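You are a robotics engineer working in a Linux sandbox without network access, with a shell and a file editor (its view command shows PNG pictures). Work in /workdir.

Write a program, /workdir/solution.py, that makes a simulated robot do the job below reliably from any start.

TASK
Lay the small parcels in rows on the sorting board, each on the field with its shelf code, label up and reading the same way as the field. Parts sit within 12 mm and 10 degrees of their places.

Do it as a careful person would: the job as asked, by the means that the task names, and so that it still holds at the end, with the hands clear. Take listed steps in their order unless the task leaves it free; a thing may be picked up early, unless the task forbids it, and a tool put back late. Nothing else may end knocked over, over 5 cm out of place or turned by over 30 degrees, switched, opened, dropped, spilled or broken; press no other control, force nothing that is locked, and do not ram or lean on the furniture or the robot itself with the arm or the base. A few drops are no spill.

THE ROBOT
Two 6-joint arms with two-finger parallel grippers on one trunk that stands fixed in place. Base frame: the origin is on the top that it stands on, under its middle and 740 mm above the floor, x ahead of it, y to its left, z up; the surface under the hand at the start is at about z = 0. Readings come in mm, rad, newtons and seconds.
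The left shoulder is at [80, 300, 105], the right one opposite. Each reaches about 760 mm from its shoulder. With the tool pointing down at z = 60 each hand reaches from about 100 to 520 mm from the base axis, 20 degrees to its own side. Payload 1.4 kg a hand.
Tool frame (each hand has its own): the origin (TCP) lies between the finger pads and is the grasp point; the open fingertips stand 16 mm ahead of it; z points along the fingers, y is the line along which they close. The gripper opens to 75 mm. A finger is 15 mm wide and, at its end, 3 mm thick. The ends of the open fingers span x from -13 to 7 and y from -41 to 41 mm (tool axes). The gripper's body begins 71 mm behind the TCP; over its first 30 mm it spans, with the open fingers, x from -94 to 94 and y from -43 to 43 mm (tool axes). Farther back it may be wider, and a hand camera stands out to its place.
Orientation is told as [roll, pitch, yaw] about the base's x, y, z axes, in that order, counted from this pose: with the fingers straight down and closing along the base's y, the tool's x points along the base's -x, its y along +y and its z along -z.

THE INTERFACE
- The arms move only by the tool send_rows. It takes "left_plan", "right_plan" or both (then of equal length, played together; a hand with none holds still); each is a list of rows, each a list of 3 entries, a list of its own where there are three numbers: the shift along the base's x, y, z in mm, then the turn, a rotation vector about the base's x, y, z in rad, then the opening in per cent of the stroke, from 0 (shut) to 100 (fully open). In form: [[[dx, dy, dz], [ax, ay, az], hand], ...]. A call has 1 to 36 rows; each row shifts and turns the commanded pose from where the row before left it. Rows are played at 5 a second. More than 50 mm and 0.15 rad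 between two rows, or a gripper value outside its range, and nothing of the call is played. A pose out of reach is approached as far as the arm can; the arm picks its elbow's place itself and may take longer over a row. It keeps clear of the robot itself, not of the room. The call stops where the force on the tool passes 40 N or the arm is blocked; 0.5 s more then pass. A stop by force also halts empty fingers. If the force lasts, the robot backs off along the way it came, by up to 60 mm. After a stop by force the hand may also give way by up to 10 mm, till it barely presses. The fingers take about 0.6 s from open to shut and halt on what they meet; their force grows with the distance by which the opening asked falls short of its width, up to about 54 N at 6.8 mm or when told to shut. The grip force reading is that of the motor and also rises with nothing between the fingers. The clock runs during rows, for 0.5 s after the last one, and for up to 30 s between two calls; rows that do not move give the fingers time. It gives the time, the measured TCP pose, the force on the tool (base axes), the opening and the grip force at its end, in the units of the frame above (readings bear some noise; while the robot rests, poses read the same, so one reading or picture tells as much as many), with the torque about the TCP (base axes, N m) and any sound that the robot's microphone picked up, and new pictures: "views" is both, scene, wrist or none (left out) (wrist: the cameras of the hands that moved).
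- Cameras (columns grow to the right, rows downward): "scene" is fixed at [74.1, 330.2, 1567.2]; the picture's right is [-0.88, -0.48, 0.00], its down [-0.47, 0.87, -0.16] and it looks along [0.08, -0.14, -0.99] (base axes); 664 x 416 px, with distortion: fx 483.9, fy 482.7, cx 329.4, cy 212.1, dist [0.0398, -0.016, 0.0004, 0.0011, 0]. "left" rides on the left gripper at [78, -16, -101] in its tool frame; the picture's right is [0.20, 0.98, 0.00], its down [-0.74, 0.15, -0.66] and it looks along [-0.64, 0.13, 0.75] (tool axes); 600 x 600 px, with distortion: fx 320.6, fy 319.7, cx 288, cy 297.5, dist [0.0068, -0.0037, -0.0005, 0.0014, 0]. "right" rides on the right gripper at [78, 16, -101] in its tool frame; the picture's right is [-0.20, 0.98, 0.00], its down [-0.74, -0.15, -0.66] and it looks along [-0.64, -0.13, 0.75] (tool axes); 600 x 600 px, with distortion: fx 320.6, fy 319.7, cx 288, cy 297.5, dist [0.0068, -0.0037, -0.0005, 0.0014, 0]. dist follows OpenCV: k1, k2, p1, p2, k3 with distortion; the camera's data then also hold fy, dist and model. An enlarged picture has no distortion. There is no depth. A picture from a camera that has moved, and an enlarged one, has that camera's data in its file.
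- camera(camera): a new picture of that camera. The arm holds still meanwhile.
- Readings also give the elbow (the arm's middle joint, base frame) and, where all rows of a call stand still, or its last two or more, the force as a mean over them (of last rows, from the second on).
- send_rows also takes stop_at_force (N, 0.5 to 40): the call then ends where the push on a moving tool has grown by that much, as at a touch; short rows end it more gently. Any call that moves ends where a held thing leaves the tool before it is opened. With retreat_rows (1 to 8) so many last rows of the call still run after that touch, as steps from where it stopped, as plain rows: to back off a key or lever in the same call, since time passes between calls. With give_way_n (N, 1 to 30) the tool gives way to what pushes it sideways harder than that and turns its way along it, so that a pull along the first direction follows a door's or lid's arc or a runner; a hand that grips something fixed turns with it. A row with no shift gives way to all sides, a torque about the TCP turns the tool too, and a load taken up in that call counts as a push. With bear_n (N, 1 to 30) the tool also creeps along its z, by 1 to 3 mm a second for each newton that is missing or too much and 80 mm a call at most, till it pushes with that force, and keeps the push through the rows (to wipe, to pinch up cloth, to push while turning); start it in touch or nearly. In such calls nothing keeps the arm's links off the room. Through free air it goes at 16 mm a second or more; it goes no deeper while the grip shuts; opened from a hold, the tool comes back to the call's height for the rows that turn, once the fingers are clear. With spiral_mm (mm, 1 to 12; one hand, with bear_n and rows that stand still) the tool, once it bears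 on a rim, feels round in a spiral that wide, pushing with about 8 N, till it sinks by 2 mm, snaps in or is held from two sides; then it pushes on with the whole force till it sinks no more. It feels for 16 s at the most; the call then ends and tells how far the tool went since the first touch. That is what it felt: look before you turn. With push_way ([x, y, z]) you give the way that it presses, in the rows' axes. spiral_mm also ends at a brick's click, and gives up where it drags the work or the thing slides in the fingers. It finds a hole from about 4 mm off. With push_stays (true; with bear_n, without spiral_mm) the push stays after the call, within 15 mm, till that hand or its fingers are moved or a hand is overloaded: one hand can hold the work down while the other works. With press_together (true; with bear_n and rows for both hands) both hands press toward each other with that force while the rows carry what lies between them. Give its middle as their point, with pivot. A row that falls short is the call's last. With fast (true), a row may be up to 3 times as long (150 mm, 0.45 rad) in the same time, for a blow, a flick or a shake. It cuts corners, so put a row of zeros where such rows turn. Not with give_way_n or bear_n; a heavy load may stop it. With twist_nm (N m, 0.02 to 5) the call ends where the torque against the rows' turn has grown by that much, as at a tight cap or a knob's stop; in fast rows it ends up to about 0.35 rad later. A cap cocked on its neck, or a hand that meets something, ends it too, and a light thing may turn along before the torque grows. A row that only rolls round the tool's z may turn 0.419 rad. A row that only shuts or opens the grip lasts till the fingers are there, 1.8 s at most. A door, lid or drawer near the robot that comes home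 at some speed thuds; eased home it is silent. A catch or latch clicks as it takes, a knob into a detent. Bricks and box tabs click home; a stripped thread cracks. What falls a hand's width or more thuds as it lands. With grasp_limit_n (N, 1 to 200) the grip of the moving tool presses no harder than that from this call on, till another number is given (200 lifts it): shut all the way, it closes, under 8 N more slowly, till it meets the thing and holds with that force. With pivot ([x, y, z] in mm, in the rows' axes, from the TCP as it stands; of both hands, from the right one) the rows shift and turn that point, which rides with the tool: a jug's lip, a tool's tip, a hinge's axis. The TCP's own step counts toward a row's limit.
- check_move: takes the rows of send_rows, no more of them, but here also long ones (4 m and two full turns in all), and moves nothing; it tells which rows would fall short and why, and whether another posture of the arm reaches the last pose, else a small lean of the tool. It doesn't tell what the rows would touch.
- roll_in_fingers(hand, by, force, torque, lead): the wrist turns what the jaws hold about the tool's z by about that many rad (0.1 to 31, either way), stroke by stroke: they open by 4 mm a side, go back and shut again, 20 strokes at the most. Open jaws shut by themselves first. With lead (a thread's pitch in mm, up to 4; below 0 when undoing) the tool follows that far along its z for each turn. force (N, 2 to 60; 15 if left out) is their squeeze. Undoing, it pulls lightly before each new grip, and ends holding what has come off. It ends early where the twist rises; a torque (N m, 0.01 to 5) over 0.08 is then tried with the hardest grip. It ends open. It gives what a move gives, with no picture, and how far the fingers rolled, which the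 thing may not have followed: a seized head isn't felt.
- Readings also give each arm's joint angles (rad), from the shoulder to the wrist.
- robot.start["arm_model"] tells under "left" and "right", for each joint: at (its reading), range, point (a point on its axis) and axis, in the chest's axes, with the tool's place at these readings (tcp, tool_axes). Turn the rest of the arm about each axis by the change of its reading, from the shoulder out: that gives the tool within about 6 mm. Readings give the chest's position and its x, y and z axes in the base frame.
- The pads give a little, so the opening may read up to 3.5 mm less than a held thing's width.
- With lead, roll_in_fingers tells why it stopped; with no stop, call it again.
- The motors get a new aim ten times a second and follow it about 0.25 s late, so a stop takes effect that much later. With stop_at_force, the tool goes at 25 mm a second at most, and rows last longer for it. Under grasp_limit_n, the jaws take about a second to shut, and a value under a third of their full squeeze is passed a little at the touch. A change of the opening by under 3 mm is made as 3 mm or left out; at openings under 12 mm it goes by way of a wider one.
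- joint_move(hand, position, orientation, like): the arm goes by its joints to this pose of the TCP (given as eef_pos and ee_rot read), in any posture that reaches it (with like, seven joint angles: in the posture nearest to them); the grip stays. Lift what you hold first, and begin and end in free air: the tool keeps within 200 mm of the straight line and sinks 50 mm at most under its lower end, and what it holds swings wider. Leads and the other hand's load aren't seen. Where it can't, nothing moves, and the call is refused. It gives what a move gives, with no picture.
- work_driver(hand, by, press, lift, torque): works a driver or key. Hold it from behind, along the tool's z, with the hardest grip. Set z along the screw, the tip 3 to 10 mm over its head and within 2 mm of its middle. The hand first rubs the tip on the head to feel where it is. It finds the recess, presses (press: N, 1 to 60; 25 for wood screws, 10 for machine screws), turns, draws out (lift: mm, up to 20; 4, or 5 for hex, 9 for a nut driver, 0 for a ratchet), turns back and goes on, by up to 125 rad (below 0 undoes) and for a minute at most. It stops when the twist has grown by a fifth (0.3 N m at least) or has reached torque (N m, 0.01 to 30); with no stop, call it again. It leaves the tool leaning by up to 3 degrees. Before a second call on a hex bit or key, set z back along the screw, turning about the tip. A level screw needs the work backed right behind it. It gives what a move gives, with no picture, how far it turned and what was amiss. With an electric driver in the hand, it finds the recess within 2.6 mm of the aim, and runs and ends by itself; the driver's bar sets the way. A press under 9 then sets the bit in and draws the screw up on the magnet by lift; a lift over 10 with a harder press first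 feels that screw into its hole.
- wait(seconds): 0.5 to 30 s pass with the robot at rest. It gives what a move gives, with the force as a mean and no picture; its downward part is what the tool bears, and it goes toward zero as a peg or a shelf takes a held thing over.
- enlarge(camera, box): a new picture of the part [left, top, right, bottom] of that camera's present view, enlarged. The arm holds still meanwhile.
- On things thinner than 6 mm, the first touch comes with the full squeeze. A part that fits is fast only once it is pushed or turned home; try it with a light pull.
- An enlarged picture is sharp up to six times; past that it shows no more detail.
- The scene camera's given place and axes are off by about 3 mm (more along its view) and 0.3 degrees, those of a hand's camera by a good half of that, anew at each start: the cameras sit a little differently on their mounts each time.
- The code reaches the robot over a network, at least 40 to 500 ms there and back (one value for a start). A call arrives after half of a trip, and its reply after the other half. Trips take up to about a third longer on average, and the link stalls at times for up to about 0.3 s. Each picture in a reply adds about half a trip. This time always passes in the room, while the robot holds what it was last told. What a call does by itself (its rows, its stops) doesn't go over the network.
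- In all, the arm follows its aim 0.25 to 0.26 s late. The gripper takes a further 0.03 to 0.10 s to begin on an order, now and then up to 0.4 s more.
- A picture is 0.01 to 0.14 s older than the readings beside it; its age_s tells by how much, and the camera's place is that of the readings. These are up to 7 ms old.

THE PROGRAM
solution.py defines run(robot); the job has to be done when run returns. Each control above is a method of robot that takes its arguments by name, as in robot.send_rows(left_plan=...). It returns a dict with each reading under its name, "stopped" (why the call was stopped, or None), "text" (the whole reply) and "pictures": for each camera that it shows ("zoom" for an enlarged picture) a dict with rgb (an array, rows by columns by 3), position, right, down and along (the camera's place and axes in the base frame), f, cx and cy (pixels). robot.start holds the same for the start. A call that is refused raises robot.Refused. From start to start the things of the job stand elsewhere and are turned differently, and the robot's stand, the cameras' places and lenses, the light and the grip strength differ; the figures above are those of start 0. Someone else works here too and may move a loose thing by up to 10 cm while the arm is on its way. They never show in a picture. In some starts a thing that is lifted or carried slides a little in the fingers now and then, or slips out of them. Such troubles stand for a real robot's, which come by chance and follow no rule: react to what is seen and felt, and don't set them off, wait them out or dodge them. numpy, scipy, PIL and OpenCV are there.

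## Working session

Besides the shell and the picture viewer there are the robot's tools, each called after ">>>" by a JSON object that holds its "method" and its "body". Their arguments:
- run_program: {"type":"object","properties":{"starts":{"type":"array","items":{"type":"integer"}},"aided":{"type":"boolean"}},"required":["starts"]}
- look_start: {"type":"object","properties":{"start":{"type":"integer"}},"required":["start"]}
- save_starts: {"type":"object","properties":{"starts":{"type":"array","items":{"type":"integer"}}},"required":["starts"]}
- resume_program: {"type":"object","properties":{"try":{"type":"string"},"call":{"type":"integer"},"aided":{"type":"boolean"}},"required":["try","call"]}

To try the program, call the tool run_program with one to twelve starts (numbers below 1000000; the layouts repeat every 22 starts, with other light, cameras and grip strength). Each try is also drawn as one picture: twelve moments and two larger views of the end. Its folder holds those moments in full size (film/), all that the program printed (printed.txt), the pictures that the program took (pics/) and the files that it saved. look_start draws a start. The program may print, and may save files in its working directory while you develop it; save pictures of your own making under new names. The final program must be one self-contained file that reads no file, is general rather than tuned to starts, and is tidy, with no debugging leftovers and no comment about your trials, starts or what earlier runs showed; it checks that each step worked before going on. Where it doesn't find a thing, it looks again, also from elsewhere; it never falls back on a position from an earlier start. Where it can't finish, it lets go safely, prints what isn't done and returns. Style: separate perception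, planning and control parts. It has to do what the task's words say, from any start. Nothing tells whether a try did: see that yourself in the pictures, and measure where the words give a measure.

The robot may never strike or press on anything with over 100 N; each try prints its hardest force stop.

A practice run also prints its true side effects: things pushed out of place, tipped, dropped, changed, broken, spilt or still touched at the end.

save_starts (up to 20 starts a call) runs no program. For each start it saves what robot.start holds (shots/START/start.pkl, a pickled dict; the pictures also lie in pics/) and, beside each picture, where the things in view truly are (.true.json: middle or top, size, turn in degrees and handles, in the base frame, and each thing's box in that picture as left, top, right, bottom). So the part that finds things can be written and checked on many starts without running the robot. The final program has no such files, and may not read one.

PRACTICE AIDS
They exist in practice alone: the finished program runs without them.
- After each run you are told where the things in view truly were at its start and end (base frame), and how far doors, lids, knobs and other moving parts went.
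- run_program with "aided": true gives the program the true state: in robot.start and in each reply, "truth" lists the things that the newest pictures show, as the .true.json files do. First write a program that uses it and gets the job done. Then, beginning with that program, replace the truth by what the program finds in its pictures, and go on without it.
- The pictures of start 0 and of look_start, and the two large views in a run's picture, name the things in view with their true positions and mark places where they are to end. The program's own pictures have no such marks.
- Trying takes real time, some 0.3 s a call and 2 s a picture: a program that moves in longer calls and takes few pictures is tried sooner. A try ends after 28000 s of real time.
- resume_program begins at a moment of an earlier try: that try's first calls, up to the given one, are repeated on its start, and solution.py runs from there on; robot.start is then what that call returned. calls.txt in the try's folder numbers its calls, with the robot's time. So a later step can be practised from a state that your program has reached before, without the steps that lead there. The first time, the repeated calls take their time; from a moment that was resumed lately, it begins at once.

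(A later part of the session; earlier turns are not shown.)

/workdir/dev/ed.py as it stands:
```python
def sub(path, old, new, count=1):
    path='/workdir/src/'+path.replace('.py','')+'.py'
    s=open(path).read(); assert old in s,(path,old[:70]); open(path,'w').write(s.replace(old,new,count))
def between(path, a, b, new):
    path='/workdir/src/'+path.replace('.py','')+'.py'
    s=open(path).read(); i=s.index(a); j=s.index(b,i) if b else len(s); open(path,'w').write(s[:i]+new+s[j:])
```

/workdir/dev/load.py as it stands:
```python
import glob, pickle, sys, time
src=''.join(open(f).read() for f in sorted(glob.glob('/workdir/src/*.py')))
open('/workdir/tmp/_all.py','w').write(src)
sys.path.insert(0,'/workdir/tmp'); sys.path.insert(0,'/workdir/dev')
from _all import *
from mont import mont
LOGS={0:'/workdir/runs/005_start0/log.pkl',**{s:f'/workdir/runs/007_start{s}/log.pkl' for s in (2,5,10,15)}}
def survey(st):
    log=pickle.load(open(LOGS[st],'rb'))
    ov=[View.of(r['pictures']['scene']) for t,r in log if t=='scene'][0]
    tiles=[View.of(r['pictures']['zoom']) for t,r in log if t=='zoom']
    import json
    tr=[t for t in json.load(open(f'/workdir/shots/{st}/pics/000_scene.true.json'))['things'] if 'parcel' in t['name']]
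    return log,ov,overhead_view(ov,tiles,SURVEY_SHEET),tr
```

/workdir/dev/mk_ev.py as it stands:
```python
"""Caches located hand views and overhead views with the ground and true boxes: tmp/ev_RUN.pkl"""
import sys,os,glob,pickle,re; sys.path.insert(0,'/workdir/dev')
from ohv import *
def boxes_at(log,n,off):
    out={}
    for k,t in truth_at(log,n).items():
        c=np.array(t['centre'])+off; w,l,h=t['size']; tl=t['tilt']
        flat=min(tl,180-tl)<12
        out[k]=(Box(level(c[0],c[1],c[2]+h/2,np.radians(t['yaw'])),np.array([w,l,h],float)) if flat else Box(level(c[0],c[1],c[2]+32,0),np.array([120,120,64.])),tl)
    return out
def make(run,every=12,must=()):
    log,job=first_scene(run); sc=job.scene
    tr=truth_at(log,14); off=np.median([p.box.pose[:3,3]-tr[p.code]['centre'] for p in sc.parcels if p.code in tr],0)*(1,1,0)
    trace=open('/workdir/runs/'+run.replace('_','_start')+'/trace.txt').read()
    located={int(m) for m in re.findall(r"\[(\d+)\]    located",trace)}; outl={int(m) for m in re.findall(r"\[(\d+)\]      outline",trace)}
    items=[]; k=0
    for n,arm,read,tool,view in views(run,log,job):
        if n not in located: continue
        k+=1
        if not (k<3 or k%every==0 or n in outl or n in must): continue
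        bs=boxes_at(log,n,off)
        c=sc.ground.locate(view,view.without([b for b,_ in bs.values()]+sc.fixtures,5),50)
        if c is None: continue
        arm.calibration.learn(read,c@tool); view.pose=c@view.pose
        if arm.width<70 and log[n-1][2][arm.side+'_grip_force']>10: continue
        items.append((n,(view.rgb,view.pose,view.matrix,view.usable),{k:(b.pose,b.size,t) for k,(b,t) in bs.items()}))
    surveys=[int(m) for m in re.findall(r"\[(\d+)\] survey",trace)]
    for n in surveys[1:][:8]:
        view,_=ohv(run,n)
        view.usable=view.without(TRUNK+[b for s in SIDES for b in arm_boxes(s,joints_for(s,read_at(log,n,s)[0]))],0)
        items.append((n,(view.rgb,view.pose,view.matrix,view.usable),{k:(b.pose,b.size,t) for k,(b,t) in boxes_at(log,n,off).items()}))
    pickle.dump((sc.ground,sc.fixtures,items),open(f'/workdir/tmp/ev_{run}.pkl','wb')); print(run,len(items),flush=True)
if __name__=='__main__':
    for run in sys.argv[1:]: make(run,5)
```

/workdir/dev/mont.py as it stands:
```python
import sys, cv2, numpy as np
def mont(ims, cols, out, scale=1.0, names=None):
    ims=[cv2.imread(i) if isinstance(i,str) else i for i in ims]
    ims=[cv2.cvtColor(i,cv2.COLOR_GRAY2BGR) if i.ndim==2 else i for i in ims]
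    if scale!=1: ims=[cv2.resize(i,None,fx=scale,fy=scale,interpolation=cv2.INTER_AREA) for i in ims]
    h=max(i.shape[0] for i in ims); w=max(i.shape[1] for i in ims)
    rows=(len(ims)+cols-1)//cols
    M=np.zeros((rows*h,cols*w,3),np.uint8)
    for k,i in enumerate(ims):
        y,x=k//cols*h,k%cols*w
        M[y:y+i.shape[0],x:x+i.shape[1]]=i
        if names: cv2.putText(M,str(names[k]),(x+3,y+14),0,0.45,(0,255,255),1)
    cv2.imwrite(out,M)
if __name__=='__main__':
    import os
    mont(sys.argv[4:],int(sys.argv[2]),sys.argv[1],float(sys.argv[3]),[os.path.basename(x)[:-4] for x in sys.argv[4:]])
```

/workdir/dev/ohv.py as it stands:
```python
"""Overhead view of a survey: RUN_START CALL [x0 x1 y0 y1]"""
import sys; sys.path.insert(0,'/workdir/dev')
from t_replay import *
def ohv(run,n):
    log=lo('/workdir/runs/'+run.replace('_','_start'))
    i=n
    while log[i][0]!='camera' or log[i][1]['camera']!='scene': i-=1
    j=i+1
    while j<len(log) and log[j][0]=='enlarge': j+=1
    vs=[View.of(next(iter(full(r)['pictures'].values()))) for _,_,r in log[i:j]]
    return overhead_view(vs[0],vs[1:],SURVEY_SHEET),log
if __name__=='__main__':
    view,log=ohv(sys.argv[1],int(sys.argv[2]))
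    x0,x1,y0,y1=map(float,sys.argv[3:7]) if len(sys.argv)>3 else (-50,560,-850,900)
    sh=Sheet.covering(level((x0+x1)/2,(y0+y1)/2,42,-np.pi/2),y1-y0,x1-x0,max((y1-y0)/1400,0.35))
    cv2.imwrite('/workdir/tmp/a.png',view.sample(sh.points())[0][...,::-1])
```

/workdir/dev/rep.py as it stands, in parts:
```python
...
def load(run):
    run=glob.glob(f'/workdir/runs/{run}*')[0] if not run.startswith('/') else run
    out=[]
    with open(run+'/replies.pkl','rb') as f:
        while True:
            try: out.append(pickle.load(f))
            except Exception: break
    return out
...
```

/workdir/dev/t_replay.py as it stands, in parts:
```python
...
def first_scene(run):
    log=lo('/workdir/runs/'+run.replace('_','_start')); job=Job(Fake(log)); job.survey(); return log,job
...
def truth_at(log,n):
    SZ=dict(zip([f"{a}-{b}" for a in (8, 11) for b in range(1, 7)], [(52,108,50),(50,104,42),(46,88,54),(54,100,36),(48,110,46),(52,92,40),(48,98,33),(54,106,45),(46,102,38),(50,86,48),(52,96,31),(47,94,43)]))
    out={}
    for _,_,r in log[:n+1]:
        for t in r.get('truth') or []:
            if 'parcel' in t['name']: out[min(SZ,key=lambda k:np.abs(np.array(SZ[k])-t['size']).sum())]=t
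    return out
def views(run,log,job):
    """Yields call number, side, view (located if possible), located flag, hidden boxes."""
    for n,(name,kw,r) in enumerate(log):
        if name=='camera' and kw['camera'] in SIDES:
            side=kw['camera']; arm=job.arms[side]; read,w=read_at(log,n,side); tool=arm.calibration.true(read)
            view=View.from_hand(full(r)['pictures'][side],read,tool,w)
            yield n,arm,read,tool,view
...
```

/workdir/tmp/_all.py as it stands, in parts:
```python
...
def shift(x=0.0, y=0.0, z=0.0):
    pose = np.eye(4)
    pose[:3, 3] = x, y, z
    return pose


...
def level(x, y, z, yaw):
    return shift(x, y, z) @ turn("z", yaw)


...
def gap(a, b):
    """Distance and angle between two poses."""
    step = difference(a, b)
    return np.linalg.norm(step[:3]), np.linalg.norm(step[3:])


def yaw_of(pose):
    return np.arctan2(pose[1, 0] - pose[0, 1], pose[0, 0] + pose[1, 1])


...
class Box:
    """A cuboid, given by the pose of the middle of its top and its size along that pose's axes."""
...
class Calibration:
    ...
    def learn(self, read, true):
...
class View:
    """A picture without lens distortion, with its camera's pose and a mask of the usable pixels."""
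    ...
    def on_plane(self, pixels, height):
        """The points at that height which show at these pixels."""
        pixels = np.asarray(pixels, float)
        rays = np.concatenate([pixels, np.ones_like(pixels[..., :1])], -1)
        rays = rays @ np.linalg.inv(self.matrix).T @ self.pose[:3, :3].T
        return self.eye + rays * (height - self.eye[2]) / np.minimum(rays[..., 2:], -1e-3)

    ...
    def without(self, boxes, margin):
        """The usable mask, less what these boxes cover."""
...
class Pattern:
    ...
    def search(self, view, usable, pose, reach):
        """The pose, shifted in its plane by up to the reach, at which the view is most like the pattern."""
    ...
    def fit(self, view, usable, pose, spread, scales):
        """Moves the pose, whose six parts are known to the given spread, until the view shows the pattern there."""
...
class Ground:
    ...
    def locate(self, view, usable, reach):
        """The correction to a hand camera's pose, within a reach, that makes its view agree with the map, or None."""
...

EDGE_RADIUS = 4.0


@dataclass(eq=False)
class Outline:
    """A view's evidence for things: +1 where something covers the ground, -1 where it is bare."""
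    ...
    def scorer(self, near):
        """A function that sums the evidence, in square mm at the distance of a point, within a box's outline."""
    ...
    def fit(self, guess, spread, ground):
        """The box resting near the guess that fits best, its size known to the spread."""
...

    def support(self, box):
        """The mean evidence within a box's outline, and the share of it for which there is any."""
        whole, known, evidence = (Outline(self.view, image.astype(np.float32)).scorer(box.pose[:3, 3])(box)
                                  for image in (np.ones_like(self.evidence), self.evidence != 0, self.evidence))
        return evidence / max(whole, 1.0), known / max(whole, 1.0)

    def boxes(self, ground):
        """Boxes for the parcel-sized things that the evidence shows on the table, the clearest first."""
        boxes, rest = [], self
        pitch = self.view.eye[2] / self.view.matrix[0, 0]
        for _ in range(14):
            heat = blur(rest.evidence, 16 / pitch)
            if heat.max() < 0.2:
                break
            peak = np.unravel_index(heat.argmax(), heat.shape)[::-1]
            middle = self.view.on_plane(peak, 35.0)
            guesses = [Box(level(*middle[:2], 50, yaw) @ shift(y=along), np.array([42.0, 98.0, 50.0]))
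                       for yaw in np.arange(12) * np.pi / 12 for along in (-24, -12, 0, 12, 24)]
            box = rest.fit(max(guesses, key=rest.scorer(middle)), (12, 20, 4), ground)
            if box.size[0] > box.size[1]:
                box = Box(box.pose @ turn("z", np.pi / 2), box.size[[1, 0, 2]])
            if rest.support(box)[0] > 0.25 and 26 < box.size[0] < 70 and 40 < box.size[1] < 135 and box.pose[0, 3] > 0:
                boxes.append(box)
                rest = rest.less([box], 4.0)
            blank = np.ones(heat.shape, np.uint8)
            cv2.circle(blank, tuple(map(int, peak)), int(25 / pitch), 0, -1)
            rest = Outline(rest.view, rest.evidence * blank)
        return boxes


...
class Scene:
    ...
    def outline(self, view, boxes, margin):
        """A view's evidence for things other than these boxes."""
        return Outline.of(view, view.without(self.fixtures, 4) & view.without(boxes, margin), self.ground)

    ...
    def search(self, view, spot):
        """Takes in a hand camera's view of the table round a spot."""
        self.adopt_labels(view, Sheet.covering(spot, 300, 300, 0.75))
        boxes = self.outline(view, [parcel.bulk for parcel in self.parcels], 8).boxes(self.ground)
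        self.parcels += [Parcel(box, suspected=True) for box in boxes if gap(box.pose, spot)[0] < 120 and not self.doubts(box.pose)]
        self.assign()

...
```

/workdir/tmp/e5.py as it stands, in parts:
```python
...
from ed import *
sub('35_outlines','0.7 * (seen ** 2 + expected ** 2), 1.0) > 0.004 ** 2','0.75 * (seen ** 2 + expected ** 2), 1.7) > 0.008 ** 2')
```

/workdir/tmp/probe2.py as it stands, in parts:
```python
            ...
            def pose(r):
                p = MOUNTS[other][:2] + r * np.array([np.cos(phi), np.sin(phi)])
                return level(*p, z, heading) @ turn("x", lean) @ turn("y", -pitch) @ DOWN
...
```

```bash
cd /workdir && cp -r src tmp/src_021 && python3 - <<'E'
import sys; sys.path.insert(0,'dev')
from ed import *
sub('35_outlines','''EDGE_RADIUS = 4.0
''','''EDGE_RADIUS = 4.0
LYING, STANDING = np.array([42.0, 98.0, 50.0]), np.array([48.0, 48.0, 98.0])
LEAST_LENGTH = 78.0
''')
sub('35_outlines','''    def support(self, box):''','''    def find(self, middle, size, spread, ground):
        """The box of about this size that fits best round a point, whichever way it is turned."""
        guesses = [Box(level(*middle[:2], size[2], yaw) @ shift(y=along), size)
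                   for yaw in np.arange(12) * np.pi / 12 for along in (-24, -12, 0, 12, 24)]
        return self.fit(max(guesses, key=self.scorer(middle)), spread, ground)

    def support(self, box):''')
between('35_outlines','''            middle = self.view.on_plane(peak, 35.0)''','''            if box.size[0] > box.size[1]:''','''            box = rest.find(self.view.on_plane(peak, 35.0), LYING, (12, 20, 4), ground)
''')
E
cat > dev/mk_tr.py <<'E'
"""Caches the hand views in which an outline was traced, with the result and the truth: tmp/tr_RUN.pkl"""
import sys,os,glob,pickle,re; sys.path.insert(0,'/workdir/dev')
from mk_ev import *
def make(run):
    log,job=first_scene(run); sc=job.scene
    tr=truth_at(log,14); off=np.median([p.box.pose[:3,3]-tr[p.code]['centre'] for p in sc.parcels if p.code in tr],0)*(1,1,0)
    trace=open('/workdir/runs/'+run.replace('_','_start')+'/trace.txt').read()
    loc={int(m[0]):np.array(list(map(float,m[1:]))) for m in re.findall(r"\[(\d+)\]    located . \(([-\d.]+),([-\d.]+),([-\d.]+)",trace)}
    ex={int(m[0]):m[1:] for m in re.findall(r"\[(\d+)\]   examine None -> \('\(([-\d.]+),([-\d.]+),([-\d.]+) y([-\d.]+) t[-\d.]+\)', \[([\d.]+), ([\d.]+), ([\d.]+)\], False",trace)}
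    items=[]; first=set()
    for n,arm,read,tool,view in views(run,log,job):
        if n not in loc or (n not in ex and arm.side in first): continue
        bs=boxes_at(log,n,off)
        if arm.side in first:
            view.pose=shift(*(loc[n]-tool[:3,3]))@view.pose; tool=shift(*(loc[n]-tool[:3,3]))@tool
        first.add(arm.side)
        c=sc.ground.locate(view,view.without([b for b,_ in bs.values()]+sc.fixtures,5),50)
        if c is None: continue
        arm.calibration.learn(read,c@tool); view.pose=c@view.pose
        if n not in ex: continue
        v=list(map(float,ex[n])); box=Box(level(*v[:3],np.radians(v[3])),np.array(v[4:]))
        k=min(bs,key=lambda k:gap(bs[k][0].pose,box.pose)[0]); t=truth_at(log,n)[k]
        others=[]
        for kk,(b,tl) in bs.items():
            if kk!=k:
                tt=truth_at(log,n)[kk]
                others.append(b if b.size[0]<100 else Box(level(*b.pose[:2,3],56,np.radians(tt['yaw'])),np.array([60,112,56.])))
        o=sc.outline(view,others,3)
        items.append((n,(o.view.rgb,o.view.pose,o.view.matrix,o.view.usable),o.evidence,(box.pose,box.size),k,dict(t,centre=np.array(t['centre'])+off)))
    pickle.dump((sc.ground,items),open(f'/workdir/tmp/tr_{run}.pkl','wb')); print(run,len(items),flush=True)
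if __name__=='__main__':
    for run in sys.argv[1:]: make(run)
E
time python3 dev/mk_tr.py 021_106 019_77 020_89 021_100 019_78 019_81 020_97 021_98
```

```text
021_106 77
019_77 26
020_89 9
021_100 6
019_78 6
019_81 6
020_97 5
021_98 4
real	6m25.373s
user	6m22.751s
sys	0m7.032s
```

```bash
cd /workdir && cat > dev/t_up.py <<'E'
import sys,glob; sys.path.insert(0,'/workdir/dev')
from load import *
for run in sys.argv[1:]:
    ground,items=pickle.load(open(f'/workdir/tmp/tr_{run}.pkl','rb'))
    for n,v,ev,(pose,size),k,t in items:
        o=Outline(View(*v),ev); box=Box(pose,size); mid=pose[:3,3]; sc=o.scorer(mid)
        t0=time.time(); up=o.find(mid,STANDING,(4,4,6),ground); dt=time.time()-t0; ly=o.find(mid,LYING,(6,6,4),ground)
        stand=abs(t['centre'][2]-t['size'][1]/2)<8 and t['centre'][2]>38
        print(run,n,k,'STAND' if stand else 'lying',size.round(0),'own %.0f'%sc(box),'up %.2f'%(sc(up)/sc(box)),'ly %.2f'%(sc(ly)/sc(box)),'| up',up.size.round(0),np.round(o.support(up),2),'d',(up.pose[:2,3]-t['centre'][:2]).round(0),'dyaw %.0f'%((np.degrees(yaw_of(up.pose))-t['yaw']+45)%90-45),'ly',ly.size.round(0),'%.2fs'%dt)
E
python3 dev/t_up.py 021_106 019_77 020_89 021_100 019_78 019_81 020_97 021_98 | cut -c1-190
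```

```text
021_106 27 11-2 lying [ 50. 107.  54.] own 5378 up 0.73 ly 1.01 | up [58. 51. 95.] [0.53 0.9 ] d [-3. 28.] dyaw -4 ly [ 51. 101.  55.] 0.04s
021_106 29 11-2 lying [ 48. 107.  54.] own 5004 up 0.86 ly 1.00 | up [37. 55. 99.] [0.9 1. ] d [-27.  -5.] dyaw 43 ly [ 47. 105.  55.] 0.04s
021_106 44 8-4 lying [ 38. 102.  50.] own 2873 up 0.51 ly 1.01 | up [45. 47. 74.] [0.31 1.  ] d [10. 22.] dyaw 41 ly [ 41. 101.  50.] 0.05s
021_106 46 8-4 lying [ 38. 104.  51.] own 3658 up 0.80 ly 1.00 | up [33. 55. 96.] [0.71 1.  ] d [-23.  -3.] dyaw 5 ly [ 38. 104.  53.] 0.04s
021_106 260 8-3 STAND [61. 60. 55.] own 3717 up 1.05 ly 1.03 | up [45. 50. 95.] [0.78 1.  ] d [-3. -4.] dyaw 1 ly [57. 83. 50.] 0.03s
021_106 274 8-3 STAND [59. 69. 56.] own 4430 up 1.28 ly 1.15 | up [ 48.  47. 104.] [0.85 0.98] d [ 3. 11.] dyaw 4 ly [60. 99. 55.] 0.04s
021_106 278 8-3 STAND [62. 73. 57.] own 4720 up 1.00 ly 1.00 | up [53. 46. 94.] [0.89 0.97] d [-5. -3.] dyaw 1 ly [64. 85. 49.] 0.04s
021_106 290 8-3 STAND [59. 72. 55.] own 4034 up 1.14 ly 1.09 | up [ 47.  51. 100.] [0.76 0.92] d [-11.  -3.] dyaw 13 ly [60. 97. 55.] 0.05s
021_106 292 8-3 STAND [62. 76. 56.] own 4497 up 1.06 ly 1.04 | up [ 51.  51. 103.] [0.86 0.98] d [1. 2.] dyaw 3 ly [ 62. 100.  55.] 0.04s
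021_106 294 8-3 STAND [64. 76. 57.] own 4789 up 1.03 ly 0.98 | up [53. 45. 95.] [0.92 1.  ] d [-4. -5.] dyaw -2 ly [64. 87. 51.] 0.04s
021_106 306 8-3 STAND [60. 73. 55.] own 4152 up 1.14 ly 1.12 | up [52. 47. 99.] [0.8  0.94] d [-10.  -3.] dyaw 11 ly [61. 97. 55.] 0.04s
021_106 308 8-3 STAND [64. 71. 56.] own 4501 up 1.06 ly 1.01 | up [52. 45. 96.] [0.92 1.  ] d [-4. -4.] dyaw 0 ly [69. 78. 50.] 0.03s
021_106 320 8-3 STAND [57. 70. 55.] own 3995 up 1.14 ly 1.07 | up [51. 47. 99.] [0.76 0.9 ] d [-11.  -4.] dyaw 11 ly [59. 97. 56.] 0.04s
021_106 322 8-3 STAND [61. 70. 56.] own 4387 up 1.07 ly 1.01 | up [52. 45. 97.] [0.92 1.  ] d [-4. -5.] dyaw 1 ly [67. 78. 50.] 0.03s
021_106 334 8-3 STAND [58. 70. 55.] own 4045 up 1.13 ly 1.08 | up [ 48.  51. 100.] [0.75 0.92] d [-11.  -4.] dyaw 16 ly [60. 97. 56.] 0.06s
021_106 336 8-3 STAND [62. 70. 56.] own 4448 up 1.07 ly 0.99 | up [52. 45. 96.] [0.93 1.  ] d [-3. -4.] dyaw 1 ly [65. 79. 47.] 0.03s
021_106 348 8-3 STAND [58. 70. 55.] own 4087 up 1.13 ly 1.09 | up [48. 51. 99.] [0.76 0.92] d [-10.  -4.] dyaw 16 ly [60. 97. 56.] 0.05s
021_106 350 8-3 STAND [62. 70. 56.] own 4408 up 1.07 ly 1.00 | up [51. 45. 96.] [0.92 1.  ] d [-3. -5.] dyaw 1 ly [66. 79. 50.] 0.03s
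021_106 362 8-3 STAND [58. 70. 55.] own 4020 up 1.14 ly 1.08 | up [48. 51. 99.] [0.75 0.91] d [-11.  -4.] dyaw 15 ly [60. 97. 55.] 0.06s
021_106 364 8-3 STAND [61. 71. 56.] own 4431 up 1.07 ly 1.01 | up [51. 45. 96.] [0.92 1.  ] d [-3. -5.] dyaw 2 ly [67. 80. 50.] 0.04s
021_106 377 8-3 STAND [58. 70. 55.] own 4050 up 1.14 ly 1.08 | up [47. 51. 99.] [0.77 0.92] d [-11.  -4.] dyaw 13 ly [60. 97. 56.] 0.07s
021_106 379 8-3 STAND [62. 71. 56.] own 4420 up 1.07 ly 1.00 | up [51. 45. 96.] [0.93 1.  ] d [-4. -5.] dyaw 1 ly [66. 79. 50.] 0.04s
021_106 391 8-3 STAND [58. 70. 55.] own 4105 up 1.14 ly 1.08 | up [47. 51. 98.] [0.78 0.94] d [-11.  -3.] dyaw 13 ly [60. 97. 55.] 0.05s
021_106 393 8-3 STAND [61. 71. 56.] own 4425 up 1.07 ly 1.01 | up [51. 45. 96.] [0.93 1.  ] d [-3. -5.] dyaw 1 ly [66. 78. 50.] 0.03s
021_106 406 8-3 STAND [58. 70. 55.] own 4045 up 1.14 ly 1.09 | up [ 47.  51. 100.] [0.76 0.92] d [-11.  -4.] dyaw 13 ly [60. 97. 56.] 0.06s
021_106 408 8-3 STAND [62. 71. 56.] own 4410 up 1.07 ly 1.00 | up [52. 45. 95.] [0.93 1.  ] d [-2. -4.] dyaw 1 ly [66. 79. 50.] 0.03s
021_106 421 8-3 STAND [58. 70. 55.] own 4026 up 1.15 ly 1.09 | up [51. 47. 99.] [0.77 0.91] d [-11.  -3.] dyaw 10 ly [59. 96. 55.] 0.04s
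021_106 423 8-3 STAND [62. 71. 56.] own 4424 up 1.07 ly 0.81 | up [52. 45. 96.] [0.92 1.  ] d [-4. -4.] dyaw 1 ly [56. 97. 54.] 0.04s
021_106 436 8-3 STAND [57. 70. 55.] own 3923 up 1.14 ly 1.07 | up [51. 46. 99.] [0.76 0.91] d [-11.  -4.] dyaw 10 ly [59. 96. 55.] 0.04s
021_106 438 8-3 STAND [61. 70. 56.] own 4382 up 1.07 ly 1.00 | up [51. 45. 96.] [0.93 1.  ] d [-4. -5.] dyaw 1 ly [66. 79. 49.] 0.04s
021_106 451 8-3 STAND [58. 70. 55.] own 3956 up 1.13 ly 1.09 | up [ 50.  48. 100.] [0.73 0.91] d [-14.  -6.] dyaw 26 ly [59. 98. 55.] 0.04s
021_106 453 8-3 STAND [61. 71. 56.] own 4398 up 1.07 ly 0.98 | up [51. 45. 96.] [0.93 1.  ] d [-3. -5.] dyaw 1 ly [65. 81. 51.] 0.04s
021_106 465 8-3 STAND [58. 70. 55.] own 4102 up 1.15 ly 1.11 | up [52. 46. 99.] [0.8  0.93] d [-11.  -3.] dyaw 10 ly [61. 97. 55.] 0.03s
021_106 467 8-3 STAND [62. 70. 56.] own 4446 up 1.07 ly 1.01 | up [52. 45. 96.] [0.93 1.  ] d [-4. -4.] dyaw 1 ly [67. 79. 50.] 0.04s
021_106 479 8-3 STAND [58. 70. 55.] own 4132 up 1.15 ly 1.10 | up [ 47.  51. 100.] [0.77 0.92] d [-11.  -3.] dyaw 16 ly [60. 96. 56.] 0.05s
021_106 481 8-3 STAND [62. 71. 56.] own 4416 up 1.06 ly 0.95 | up [51. 45. 96.] [0.92 1.  ] d [-2. -5.] dyaw 2 ly [66. 87. 51.] 0.04s
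021_106 493 8-3 STAND [58. 70. 55.] own 3944 up 1.15 ly 1.09 | up [51. 47. 99.] [0.76 0.91] d [-11.  -3.] dyaw 10 ly [60. 97. 55.] 0.03s
021_106 495 8-3 STAND [62. 70. 56.] own 4440 up 1.06 ly 0.79 | up [52. 45. 95.] [0.93 1.  ] d [-4. -4.] dyaw 1 ly [55. 98. 54.] 0.03s
021_106 507 8-3 STAND [58. 70. 55.] own 3958 up 1.14 ly 1.07 | up [50. 47. 99.] [0.75 0.9 ] d [-11.  -3.] dyaw 12 ly [59. 97. 55.] 0.03s
021_106 509 8-3 STAND [61. 70. 56.] own 4398 up 1.07 ly 1.01 | up [52. 45. 96.] [0.93 1.  ] d [-3. -4.] dyaw 1 ly [66. 79. 50.] 0.04s
021_106 522 8-3 STAND [57. 70. 55.] own 3978 up 1.14 ly 1.08 | up [51. 46. 99.] [0.76 0.91] d [-11.  -4.] dyaw 10 ly [59. 97. 56.] 0.04s
021_106 524 8-3 STAND [61. 70. 56.] own 4419 up 1.07 ly 0.81 | up [51. 45. 96.] [0.92 1.  ] d [-4. -5.] dyaw 1 ly [56. 97. 54.] 0.03s
021_106 537 8-3 STAND [57. 70. 55.] own 4011 up 1.15 ly 1.09 | up [47. 51. 99.] [0.76 0.91] d [-11.  -4.] dyaw 12 ly [59. 96. 55.] 0.06s
021_106 539 8-3 STAND [61. 70. 56.] own 4408 up 1.07 ly 1.01 | up [51. 45. 96.] [0.92 1.  ] d [-3. -5.] dyaw 2 ly [66. 79. 50.] 0.03s
021_106 552 8-3 STAND [58. 71. 55.] own 3846 up 1.15 ly 1.08 | up [51. 46. 99.] [0.75 0.89] d [-11.  -3.] dyaw 11 ly [59. 98. 55.] 0.03s
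021_106 554 8-3 STAND [62. 71. 56.] own 4489 up 1.07 ly 0.89 | up [53. 45. 97.] [0.9 1. ] d [-5. -3.] dyaw -1 ly [61. 96. 56.] 0.03s
021_106 566 8-3 STAND [59. 70. 55.] own 4035 up 1.13 ly 1.09 | up [51. 47. 99.] [0.77 0.92] d [-11.  -3.] dyaw 11 ly [60. 97. 55.] 0.03s
021_106 568 8-3 STAND [62. 70. 56.] own 4450 up 1.06 ly 1.00 | up [52. 45. 96.] [0.92 1.  ] d [-4. -5.] dyaw 1 ly [68. 78. 49.] 0.03s
021_106 581 8-3 STAND [58. 70. 55.] own 4039 up 1.13 ly 1.08 | up [51. 47. 99.] [0.76 0.91] d [-11.  -4.] dyaw 13 ly [59. 96. 55.] 0.04s
021_106 583 8-3 STAND [61. 71. 56.] own 4413 up 1.07 ly 1.01 | up [52. 45. 96.] [0.93 1.  ] d [-3. -5.] dyaw 1 ly [66. 79. 50.] 0.04s
021_106 595 8-3 STAND [58. 70. 55.] own 4031 up 1.14 ly 1.08 | up [48. 50. 99.] [0.75 0.91] d [-11.  -4.] dyaw 14 ly [59. 96. 55.] 0.07s
021_106 597 8-3 STAND [62. 71. 56.] own 4423 up 1.07 ly 1.01 | up [51. 45. 96.] [0.92 1.  ] d [-3. -5.] dyaw 1 ly [67. 79. 49.] 0.03s
021_106 609 8-3 STAND [58. 70. 55.] own 3947 up 1.14 ly 1.07 | up [51. 46. 99.] [0.75 0.9 ] d [-11.  -4.] dyaw 10 ly [59. 97. 55.] 0.04s
021_106 611 8-3 STAND [61. 71. 56.] own 4402 up 1.08 ly 1.01 | up [51. 45. 96.] [0.93 1.  ] d [-3. -5.] dyaw 0 ly [67. 80. 49.] 0.04s
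021_106 624 8-3 STAND [58. 70. 55.] own 3990 up 1.14 ly 1.08 | up [51. 48. 99.] [0.75 0.91] d [-11.  -3.] dyaw 12 ly [59. 97. 55.] 0.05s
021_106 626 8-3 STAND [62. 70. 56.] own 4441 up 1.06 ly 0.80 | up [52. 45. 96.] [0.92 1.  ] d [-4. -4.] dyaw 2 ly [55. 97. 54.] 0.03s
021_106 639 8-3 STAND [59. 69. 56.] own 4200 up 1.15 ly 1.10 | up [53. 45. 98.] [0.85 0.97] d [-9. -2.] dyaw 7 ly [60. 89. 53.] 0.04s
021_106 641 8-3 STAND [63. 70. 57.] own 4530 up 1.03 ly 1.00 | up [52. 45. 96.] [0.91 1.  ] d [-4. -5.] dyaw -0 ly [67. 79. 50.] 0.03s
021_106 653 8-3 STAND [58. 69. 55.] own 4035 up 1.14 ly 1.09 | up [ 47.  50. 100.] [0.76 0.92] d [-12.  -4.] dyaw 15 ly [60. 96. 55.] 0.04s
021_106 655 8-3 STAND [62. 71. 56.] own 4427 up 1.07 ly 1.00 | up [51. 45. 96.] [0.93 1.  ] d [-4. -5.] dyaw 2 ly [66. 79. 50.] 0.03s
021_106 667 8-3 STAND [58. 70. 55.] own 4086 up 1.15 ly 1.11 | up [52. 47. 99.] [0.78 0.92] d [-11.  -3.] dyaw 13 ly [60. 96. 55.] 0.04s
021_106 669 8-3 STAND [63. 70. 56.] own 4490 up 1.06 ly 0.80 | up [52. 45. 96.] [0.93 1.  ] d [-4. -4.] dyaw 2 ly [56. 98. 54.] 0.04s
021_106 681 8-3 STAND [58. 70. 55.] own 4038 up 1.14 ly 1.07 | up [47. 50. 99.] [0.76 0.92] d [-11.  -4.] dyaw 14 ly [59. 97. 55.] 0.05s
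021_106 683 8-3 STAND [61. 70. 56.] own 4400 up 1.07 ly 1.00 | up [52. 45. 96.] [0.93 1.  ] d [-3. -4.] dyaw 1 ly [66. 79. 50.] 0.05s
021_106 695 8-3 STAND [58. 70. 55.] own 4010 up 1.14 ly 1.08 | up [51. 46. 99.] [0.76 0.9 ] d [-10.  -3.] dyaw 11 ly [59. 96. 55.] 0.04s
021_106 697 8-3 STAND [62. 71. 56.] own 4456 up 1.07 ly 1.01 | up [52. 45. 96.] [0.93 1.  ] d [-3. -4.] dyaw 1 ly [67. 78. 50.] 0.04s
021_106 710 8-3 STAND [58. 70. 55.] own 4021 up 1.14 ly 1.09 | up [47. 51. 99.] [0.76 0.92] d [-11.  -3.] dyaw 15 ly [60. 97. 55.] 0.05s
021_106 712 8-3 STAND [61. 70. 56.] own 4382 up 1.07 ly 1.00 | up [52. 45. 95.] [0.93 1.  ] d [-2. -4.] dyaw 2 ly [66. 79. 49.] 0.04s
021_106 725 8-3 STAND [59. 70. 55.] own 4188 up 1.13 ly 1.09 | up [ 48.  51. 100.] [0.77 0.93] d [-11.  -4.] dyaw 17 ly [60. 97. 55.] 0.05s
021_106 727 8-3 STAND [62. 70. 56.] own 4423 up 1.07 ly 1.00 | up [51. 45. 96.] [0.93 1.  ] d [-3. -4.] dyaw 1 ly [66. 80. 49.] 0.04s
021_106 740 8-3 lying [56. 80. 55.] own 4672 up 0.98 ly 1.04 | up [ 42.  57. 104.] [0.81 0.94] d [ -7. -16.] dyaw 4 ly [ 55. 101.  54.] 0.04s
021_106 742 8-3 lying [58. 83. 56.] own 4810 up 0.96 ly 1.00 | up [47. 52. 99.] [0.87 1.  ] d [-21.  -3.] dyaw -3 ly [60. 91. 51.] 0.03s
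021_106 754 8-3 lying [57. 86. 55.] own 4683 up 0.98 ly 1.00 | up [ 46.  53. 100.] [0.85 1.  ] d [-34.   5.] dyaw -5 ly [57. 92. 52.] 0.04s
021_106 756 8-3 lying [58. 87. 56.] own 4631 up 0.97 ly 0.99 | up [ 46.  52. 101.] [0.83 1.  ] d [-35.   6.] dyaw -6 ly [58. 92. 52.] 0.04s
021_106 768 8-3 lying [60. 89. 47.] own 5219 up 1.01 ly 1.01 | up [ 47.  51. 101.] [0.88 0.98] d [-20. -12.] dyaw 2 ly [61. 89. 51.] 0.04s
021_106 770 8-3 lying [62. 89. 48.] own 5243 up 0.99 ly 1.00 | up [ 47.  51. 100.] [0.88 1.  ] d [-22. -12.] dyaw -1 ly [60. 89. 51.] 0.04s
021_106 784 8-3 lying [49. 90. 54.] own 4121 up 0.92 ly 1.00 | up [40. 53. 99.] [0.8  0.97] d [-19.   1.] dyaw 1 ly [50. 94. 50.] 0.03s
019_77 19 11-2 lying [ 50. 109.  53.] own 5704 up 0.61 ly 1.00 | up [53. 55. 93.] [0.5  0.83] d [-15.  14.] dyaw 30 ly [ 49. 107.  54.] 0.04s
019_77 21 11-2 lying [ 49. 108.  53.] own 5152 up 0.84 ly 1.00 | up [ 40.  55. 101.] [0.82 1.  ] d [-21. -11.] dyaw -18 ly [ 48. 106.  54.] 0.04s
019_77 23 11-2 lying [ 48. 108.  53.] own 5169 up 0.88 ly 0.99 | up [42. 52. 97.] [0.76 0.98] d [29. 14.] dyaw -20 ly [ 48. 101.  52.] 0.03s
019_77 25 11-2 lying [ 48. 108.  53.] own 5131 up 0.84 ly 1.00 | up [ 40.  55. 101.] [0.82 1.  ] d [-20. -12.] dyaw -18 ly [ 48. 106.  54.] 0.03s
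019_77 27 11-2 lying [ 48. 108.  53.] own 5218 up 0.88 ly 1.00 | up [42. 52. 97.] [0.77 0.98] d [29. 14.] dyaw -21 ly [ 47. 105.  55.] 0.03s
019_77 29 11-2 lying [ 48. 108.  53.] own 5122 up 0.84 ly 1.00 | up [ 40.  55. 101.] [0.82 1.  ] d [-20. -12.] dyaw -19 ly [ 48. 106.  54.] 0.04s
019_77 31 11-2 lying [ 48. 108.  53.] own 5166 up 0.88 ly 1.00 | up [42. 52. 97.] [0.77 0.98] d [29. 14.] dyaw -20 ly [ 47. 104.  55.] 0.03s
019_77 33 11-2 lying [ 48. 108.  53.] own 5117 up 0.84 ly 1.00 | up [ 40.  55. 101.] [0.82 1.  ] d [-20. -12.] dyaw -18 ly [ 48. 106.  54.] 0.04s
019_77 35 11-2 lying [ 48. 108.  53.] own 5182 up 0.87 ly 0.99 | up [42. 52. 97.] [0.76 0.98] d [30. 14.] dyaw -20 ly [ 48. 101.  53.] 0.03s
019_77 37 11-2 lying [ 48. 108.  53.] own 5079 up 0.85 ly 1.00 | up [ 41.  56. 102.] [0.8 1. ] d [-20. -11.] dyaw -19 ly [ 48. 107.  53.] 0.03s
019_77 39 11-2 lying [ 48. 109.  53.] own 5153 up 0.88 ly 1.00 | up [42. 52. 97.] [0.77 0.98] d [30. 14.] dyaw -20 ly [ 47. 103.  54.] 0.03s
019_77 41 11-2 lying [ 48. 108.  53.] own 5073 up 0.85 ly 1.00 | up [ 41.  56. 102.] [0.8 1. ] d [-20. -12.] dyaw -19 ly [ 48. 106.  54.] 0.04s
019_77 43 11-2 lying [ 48. 108.  53.] own 5123 up 0.88 ly 1.00 | up [42. 52. 97.] [0.76 0.97] d [29. 14.] dyaw -20 ly [ 47. 105.  54.] 0.04s
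019_77 45 11-2 lying [ 48. 108.  53.] own 5094 up 0.84 ly 1.00 | up [ 41.  55. 102.] [0.81 1.  ] d [-20. -12.] dyaw -19 ly [ 48. 106.  54.] 0.04s
019_77 47 11-2 lying [ 48. 108.  53.] own 5145 up 0.88 ly 0.99 | up [42. 51. 97.] [0.77 0.98] d [29. 14.] dyaw -20 ly [ 48. 101.  53.] 0.03s
019_77 49 11-2 lying [ 48. 108.  53.] own 5101 up 0.84 ly 1.00 | up [ 40.  56. 101.] [0.81 1.  ] d [-20. -12.] dyaw -18 ly [ 48. 106.  54.] 0.04s
019_77 51 11-2 lying [ 48. 108.  53.] own 5147 up 0.88 ly 1.00 | up [42. 52. 97.] [0.76 0.98] d [30. 14.] dyaw -20 ly [ 47. 103.  54.] 0.04s
019_77 53 11-2 lying [ 48. 108.  54.] own 5086 up 0.84 ly 1.00 | up [ 41.  55. 101.] [0.8 1. ] d [-20. -11.] dyaw -19 ly [ 48. 106.  54.] 0.04s
019_77 55 11-2 lying [ 48. 108.  53.] own 5143 up 0.88 ly 0.99 | up [41. 52. 97.] [0.78 0.98] d [29. 14.] dyaw -20 ly [ 48. 101.  53.] 0.04s
019_77 57 11-2 lying [ 48. 107.  53.] own 5094 up 0.84 ly 1.00 | up [ 40.  55. 101.] [0.81 1.  ] d [-20. -12.] dyaw -19 ly [ 48. 106.  54.] 0.04s
019_77 59 11-2 lying [ 48. 107.  53.] own 5128 up 0.88 ly 0.99 | up [42. 52. 97.] [0.76 0.98] d [29. 14.] dyaw -20 ly [ 48. 101.  52.] 0.03s
019_77 61 11-2 lying [ 48. 108.  53.] own 5085 up 0.84 ly 1.00 | up [ 40.  55. 102.] [0.81 1.  ] d [-20. -12.] dyaw -19 ly [ 48. 106.  54.] 0.03s
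019_77 67 8-4 lying [ 39. 103.  51.] own 3425 up 0.47 ly 1.00 | up [48. 52. 97.] [0.28 0.66] d [ 21. -11.] dyaw 5 ly [41. 99. 50.] 0.03s
019_77 69 8-4 lying [ 38. 102.  51.] own 3043 up 0.78 ly 1.00 | up [32. 53. 97.] [0.64 1.  ] d [-13.   8.] dyaw -1 ly [ 37. 101.  51.] 0.03s
019_77 386 11-2 lying [ 49. 110.  52.] own 5098 up 0.53 ly 1.00 | up [50. 51. 86.] [0.46 0.98] d [  0. -20.] dyaw 25 ly [ 48. 105.  53.] 0.04s
019_77 390 11-2 lying [ 49. 109.  52.] own 5224 up 0.84 ly 1.00 | up [ 41.  55. 101.] [0.81 1.  ] d [-21. -11.] dyaw -18 ly [ 48. 106.  54.] 0.04s
020_89 16 11-2 lying [ 50. 106.  50.] own 5494 up 0.66 ly 1.00 | up [52. 51. 94.] [0.57 0.91] d [-13.  12.] dyaw 1 ly [ 49. 104.  53.] 0.03s
020_89 18 11-2 lying [ 48. 108.  50.] own 5108 up 0.85 ly 1.00 | up [ 38.  55. 100.] [0.86 1.  ] d [-23. -14.] dyaw 44 ly [ 47. 104.  54.] 0.03s
020_89 40 11-2 lying [ 55. 108.  55.] own 6142 up 0.92 ly 1.04 | up [54. 55. 99.] [0.69 1.  ] d [-7. 38.] dyaw 36 ly [56. 99. 61.] 0.04s
020_89 42 11-2 lying [ 52. 110.  55.] own 5488 up 0.93 ly 1.01 | up [ 42.  55. 104.] [0.78 1.  ] d [-31.  -3.] dyaw -22 ly [ 49. 108.  56.] 0.04s
020_89 62 11-2 lying [ 56. 111.  53.] own 6258 up 0.88 ly 1.06 | up [58. 54. 97.] [0.65 1.  ] d [-9. 40.] dyaw 18 ly [57. 96. 61.] 0.03s
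020_89 64 11-2 lying [ 54. 111.  53.] own 5448 up 0.83 ly 1.00 | up [ 43.  57. 103.] [0.78 1.  ] d [23. 16.] dyaw -31 ly [ 50. 107.  55.] 0.03s
020_89 70 11-2 lying [ 53. 112.  53.] own 5413 up 0.88 ly 1.00 | up [ 41.  56. 103.] [0.81 1.  ] d [-29.  -0.] dyaw -44 ly [ 51. 107.  55.] 0.03s
020_89 85 8-4 lying [40. 99. 51.] own 3264 up 0.40 ly 1.00 | up [47. 49. 93.] [0.24 0.67] d [-21.  -4.] dyaw 11 ly [42. 99. 50.] 0.03s
020_89 87 8-4 lying [39. 99. 50.] own 3140 up 0.82 ly 1.00 | up [34. 52. 96.] [0.64 1.  ] d [-18.  -1.] dyaw -4 ly [38. 98. 50.] 0.03s
021_100 15 11-2 lying [ 53. 107.  45.] own 5503 up 0.63 ly 1.01 | up [53. 50. 99.] [0.45 0.9 ] d [  6. -37.] dyaw -41 ly [ 48. 106.  53.] 0.04s
021_100 17 11-2 lying [ 50. 110.  46.] own 5328 up 0.86 ly 1.01 | up [39. 55. 99.] [0.85 0.97] d [-25.  -8.] dyaw 5 ly [ 48. 105.  53.] 0.03s
021_100 29 11-2 lying [ 49. 114.  47.] own 5522 up 0.86 ly 1.01 | up [ 40.  56. 103.] [0.82 1.  ] d [-26.   4.] dyaw 1 ly [ 47. 108.  55.] 0.03s
021_100 31 11-2 lying [ 49. 116.  47.] own 5376 up 0.88 ly 1.00 | up [ 39.  56. 103.] [0.81 1.  ] d [-28.   0.] dyaw 2 ly [ 47. 109.  56.] 0.03s
021_100 45 8-4 lying [ 37. 102.  52.] own 2913 up 0.45 ly 1.00 | up [47. 53. 98.] [0.23 0.62] d [24.  3.] dyaw 10 ly [41. 99. 49.] 0.03s
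021_100 47 8-4 lying [ 37. 102.  51.] own 3235 up 0.68 ly 1.00 | up [39. 53. 98.] [0.59 1.  ] d [6. 7.] dyaw 20 ly [ 38. 101.  51.] 0.03s
019_78 16 11-2 lying [ 50. 112.  50.] own 4918 up 0.60 ly 1.00 | up [53. 51. 98.] [0.38 0.88] d [  6. -38.] dyaw -40 ly [ 48. 104.  53.] 0.05s
019_78 18 11-2 lying [ 49. 111.  50.] own 5210 up 0.86 ly 1.00 | up [ 38.  56. 100.] [0.87 0.98] d [-25.  -7.] dyaw 5 ly [ 47. 105.  54.] 0.04s
019_78 32 8-4 lying [ 37. 100.  52.] own 2631 up 0.75 ly 1.01 | up [50. 50. 96.] [0.32 0.82] d [4. 0.] dyaw -35 ly [41. 97. 50.] 0.03s
019_78 38 8-4 lying [ 37. 101.  52.] own 3443 up 0.81 ly 1.01 | up [39. 49. 97.] [0.55 0.96] d [-21.  -9.] dyaw 11 ly [ 38. 100.  49.] 0.03s
019_78 101 11-4 lying [57. 90. 51.] own 5131 up 0.94 ly 1.00 | up [ 50.  52. 103.] [0.59 0.78] d [-19.  43.] dyaw -30 ly [53. 98. 56.] 0.04s
019_78 103 11-4 lying [56. 91. 51.] own 4590 up 0.97 ly 1.00 | up [ 47.  51. 102.] [0.78 1.  ] d [-16.  -8.] dyaw 4 ly [54. 93. 51.] 0.03s
019_81 16 11-2 lying [ 50. 112.  47.] own 5428 up 0.63 ly 1.00 | up [ 50.  51. 102.] [0.54 0.89] d [-20.  14.] dyaw -34 ly [ 48. 107.  54.] 0.03s
019_81 18 11-2 lying [ 50. 112.  47.] own 5359 up 0.71 ly 1.00 | up [ 51.  55. 105.] [0.66 0.91] d [-16.  -5.] dyaw 33 ly [ 49. 106.  54.] 0.03s
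019_81 30 11-2 lying [ 53. 114.  47.] own 5928 up 1.00 ly 1.05 | up [ 48.  56. 107.] [0.77 0.94] d [-30.   5.] dyaw -11 ly [ 57. 106.  57.] 0.03s
019_81 32 11-2 lying [ 55. 116.  48.] own 5905 up 0.93 ly 1.00 | up [ 41.  58. 106.] [0.86 1.  ] d [-27. -10.] dyaw 2 ly [ 52. 109.  56.] 0.03s
019_81 49 8-4 lying [ 38. 101.  49.] own 2034 up 0.35 ly 1.13 | up [46. 47. 80.] [0.14 0.99] d [ -8. -21.] dyaw 41 ly [28. 98. 44.] 0.03s
019_81 51 8-4 lying [ 38. 101.  49.] own 3060 up 0.58 ly 1.00 | up [ 44.  52. 107.] [0.35 0.93] d [ 5. -2.] dyaw -2 ly [37. 99. 50.] 0.03s
020_97 16 11-2 lying [ 50. 109.  49.] own 5011 up 0.71 ly 1.00 | up [50. 53. 90.] [0.55 0.8 ] d [-10. -13.] dyaw -36 ly [ 46. 105.  54.] 0.04s
020_97 18 11-2 lying [ 49. 110.  49.] own 5000 up 0.81 ly 1.00 | up [ 38.  57. 102.] [0.86 1.  ] d [-25.   5.] dyaw -0 ly [ 48. 106.  53.] 0.03s
020_97 32 8-4 lying [ 41. 103.  50.] own 2826 up 0.61 ly 1.01 | up [47. 53. 84.] [0.33 0.8 ] d [17. -8.] dyaw -20 ly [ 42. 103.  51.] 0.04s
020_97 38 8-4 lying [ 40. 103.  50.] own 3747 up 0.79 ly 1.00 | up [35. 53. 96.] [0.71 1.  ] d [-23.   6.] dyaw -12 ly [ 39. 101.  51.] 0.03s
020_97 50 8-4 lying [ 53. 101.  37.] own 4465 up 0.92 ly 1.03 | up [42. 54. 99.] [0.68 0.99] d [ 18. -19.] dyaw -12 ly [51. 92. 51.] 0.03s
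021_98 16 11-2 lying [ 51. 108.  50.] own 5386 up 0.73 ly 1.02 | up [57. 49. 93.] [0.54 0.89] d [ 1. 28.] dyaw -38 ly [ 50. 101.  55.] 0.04s
021_98 18 11-2 lying [ 49. 109.  50.] own 5177 up 0.85 ly 1.00 | up [ 41.  55. 101.] [0.77 1.  ] d [-25.   0.] dyaw 0 ly [ 47. 106.  54.] 0.03s
021_98 35 8-4 lying [ 37. 100.  52.] own 2835 up 0.70 ly 1.00 | up [51. 51. 94.] [0.31 0.71] d [ 7. 12.] dyaw -32 ly [42. 99. 49.] 0.04s
021_98 37 8-4 lying [37. 99. 52.] own 2603 up 0.82 ly 1.00 | up [ 49.  43. 107.] [0.44 0.97] d [ 2. -8.] dyaw -19 ly [38. 97. 50.] 0.04s
```

```bash
cd /workdir && python3 - <<'E'
import re,glob,collections
rows=[]
for f in sorted(glob.glob('runs/0[12]*_start*/trace.txt')):
    if f.split('/')[1][:3]<'016': continue
    L=open(f).read().split('\n')
    for i,l in enumerate(L):
        m=re.search(r"held \(([-\d.]+),([-\d.]+),([-\d.]+) y[-\d.]+ t([-\d.]+)\) \[ *([\d.]+) +([\d.]+) +([\d.]+)",l)
        if m:
            x,y,z,t,w,ln,h=map(float,m.groups()); res='ok'
            for k in L[i+1:i+25]:
                if 'MOVE' in k or 'INSPECT' in k: break
                if 'SETBACK' in k: res=k.split('SETBACK')[1][:70]; break
            rows.append((f.split('/')[1],x,z,t,ln,res))
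import numpy as np
print(len(rows))
for lo,hi in((0,8),(8,22),(22,60)):
    r=[q for q in rows if lo<=abs(q[1])<hi]; print(lo,hi,len(r),sum(q[-1]!='ok' for q in r))
for q in rows:
    if abs(q[1])>22 or q[-1]!='ok': print(q)
E
```

```text
1028
0 8 978 37
8 22 48 3
22 60 2 1
('016_start45', 0.3, -13.6, 0.2, 97.8, " the right arm didn't get through (stopped in row 5 (right hand): the ")
('016_start49', 1.7, -16.1, 0.1, 84.6, " a parcel can't be set down")
('016_start49', 1.7, -14.4, 0.1, 104.7, " a parcel can't be set down")
('016_start49', -3.6, -13.8, 20.2, 84.6, " a parcel can't be set down")
('016_start49', -5.4, -14.7, 20.0, 104.7, " a parcel can't be set down")
('016_start49', -11.2, -19.7, 19.9, 84.6, " a parcel can't be set down")
('016_start49', -9.0, -20.6, 20.1, 104.7, " a parcel can't be set down")
('016_start49', 0.5, -15.2, 0.1, 84.6, " a parcel can't be set down")
('016_start49', -0.1, -14.3, 0.2, 104.7, " a parcel can't be set down")
('016_start49', -4.9, -13.8, 20.0, 84.6, " a parcel can't be set down")
('016_start49', -5.7, -17.1, 20.1, 104.7, " a parcel can't be set down")
('016_start49', 2.7, -23.7, 40.2, 84.6, " a parcel can't be set down")
('016_start49', -0.4, -16.9, 0.2, 104.7, " a parcel can't be set down")
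('016_start49', -9.8, -19.1, 20.1, 84.6, " a parcel can't be set down")
('016_start49', -5.4, -14.4, 19.8, 104.7, " a parcel can't be set down")
('016_start55', -0.8, -14.1, 0.4, 84.6, " the right arm didn't get through (stopped in row 6 (right hand): the ")
('019_start75', 4.7, -13.7, 10.0, 95.0, " the right arm didn't get through (stopped in row 7 (right hand): the ")
('019_start75', 4.4, -17.4, 10.3, 86.8, " the left arm didn't get through (stopped in row 5 (left hand): the he")
('019_start78', -4.0, -14.0, 20.3, 84.0, " the left arm didn't get through (stopped in row 15 (left hand): the h")
('019_start78', 0.5, -12.5, 0.1, 87.0, " the left arm didn't get through (stopped in row 6 (left hand): the he")
('019_start78', -0.3, -14.9, 0.2, 87.0, " the left arm didn't get through (stopped in row 5 (left hand): the he")
('019_start80', 0.5, -15.3, 0.2, 87.7, " a parcel can't be set down")
('019_start81', -0.3, -13.6, 0.0, 103.1, " the right arm didn't get through (stopped in row 6 (right hand): the ")
('019_start82', 0.5, -6.8, 0.0, 96.7, " the left arm didn't get through (stopped in row 13 (left hand): the h")
('019_start84', -1.0, -7.6, 10.0, 97.7, " the left arm didn't get through (stopped in row 5 (left hand): the he")
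('019_start87', -0.3, -13.0, 0.5, 102.0, " the right arm didn't get through (stopped in row 8 (right hand): the ")
('019_start87', -7.1, -9.0, 39.8, 98.8, " the right arm didn't get through (stopped in row 5 (right hand): the ")
('019_start87', 1.4, -10.8, 0.0, 111.6, " the right arm didn't get through (stopped in row 5 (right hand): the ")
('019_start87', -2.5, -13.6, 9.8, 94.9, " the right arm didn't get through (stopped in row 6 (right hand): the ")
('020_start89', -0.2, -14.8, 0.1, 107.6, " the left arm didn't get through (stopped in row 4 (left hand): the he")
('020_start89', -2.4, -14.7, 9.9, 110.0, " the left arm didn't get through (stopped in row 11 (left hand): the h")
('020_start89', -3.2, -13.6, 10.0, 86.4, " the left arm didn't get through (stopped in row 8 (left hand): the he")
('020_start91', -30.8, 9.5, 40.5, 106.9, 'ok')
('020_start94', 0.3, -10.3, 0.2, 100.0, " the right arm didn't get through (stopped in row 7 (right hand): the ")
('020_start94', -2.9, -8.8, 20.0, 100.0, " the right arm didn't get through (stopped in row 7 (right hand): the ")
('020_start95', 0.0, -15.1, 0.2, 107.6, " the right arm didn't get through (stopped in row 11 (right hand): the")
('021_start104', 1.7, -14.9, 10.6, 84.5, " the right arm didn't get through (stopped in row 5 (right hand): the ")
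('021_start104', 1.5, -7.7, 0.0, 97.0, " the left arm didn't get through (stopped in row 5 (left hand): the he")
('021_start106', 0.8, -8.1, 0.1, 99.1, " the left arm didn't get through (stopped in row 4 (left hand): the he")
('021_start106', 34.9, -0.0, 20.5, 85.8, " the left arm didn't get through (stopped in row 7 (left hand): the he")
('021_start99', -2.0, -12.7, 0.4, 102.5, " the right arm didn't get through (stopped in row 6 (right hand): the ")
('021_start99', -2.6, -17.2, 0.3, 112.0, " the right arm didn't get through (stopped in row 5 (right hand): the ")
```

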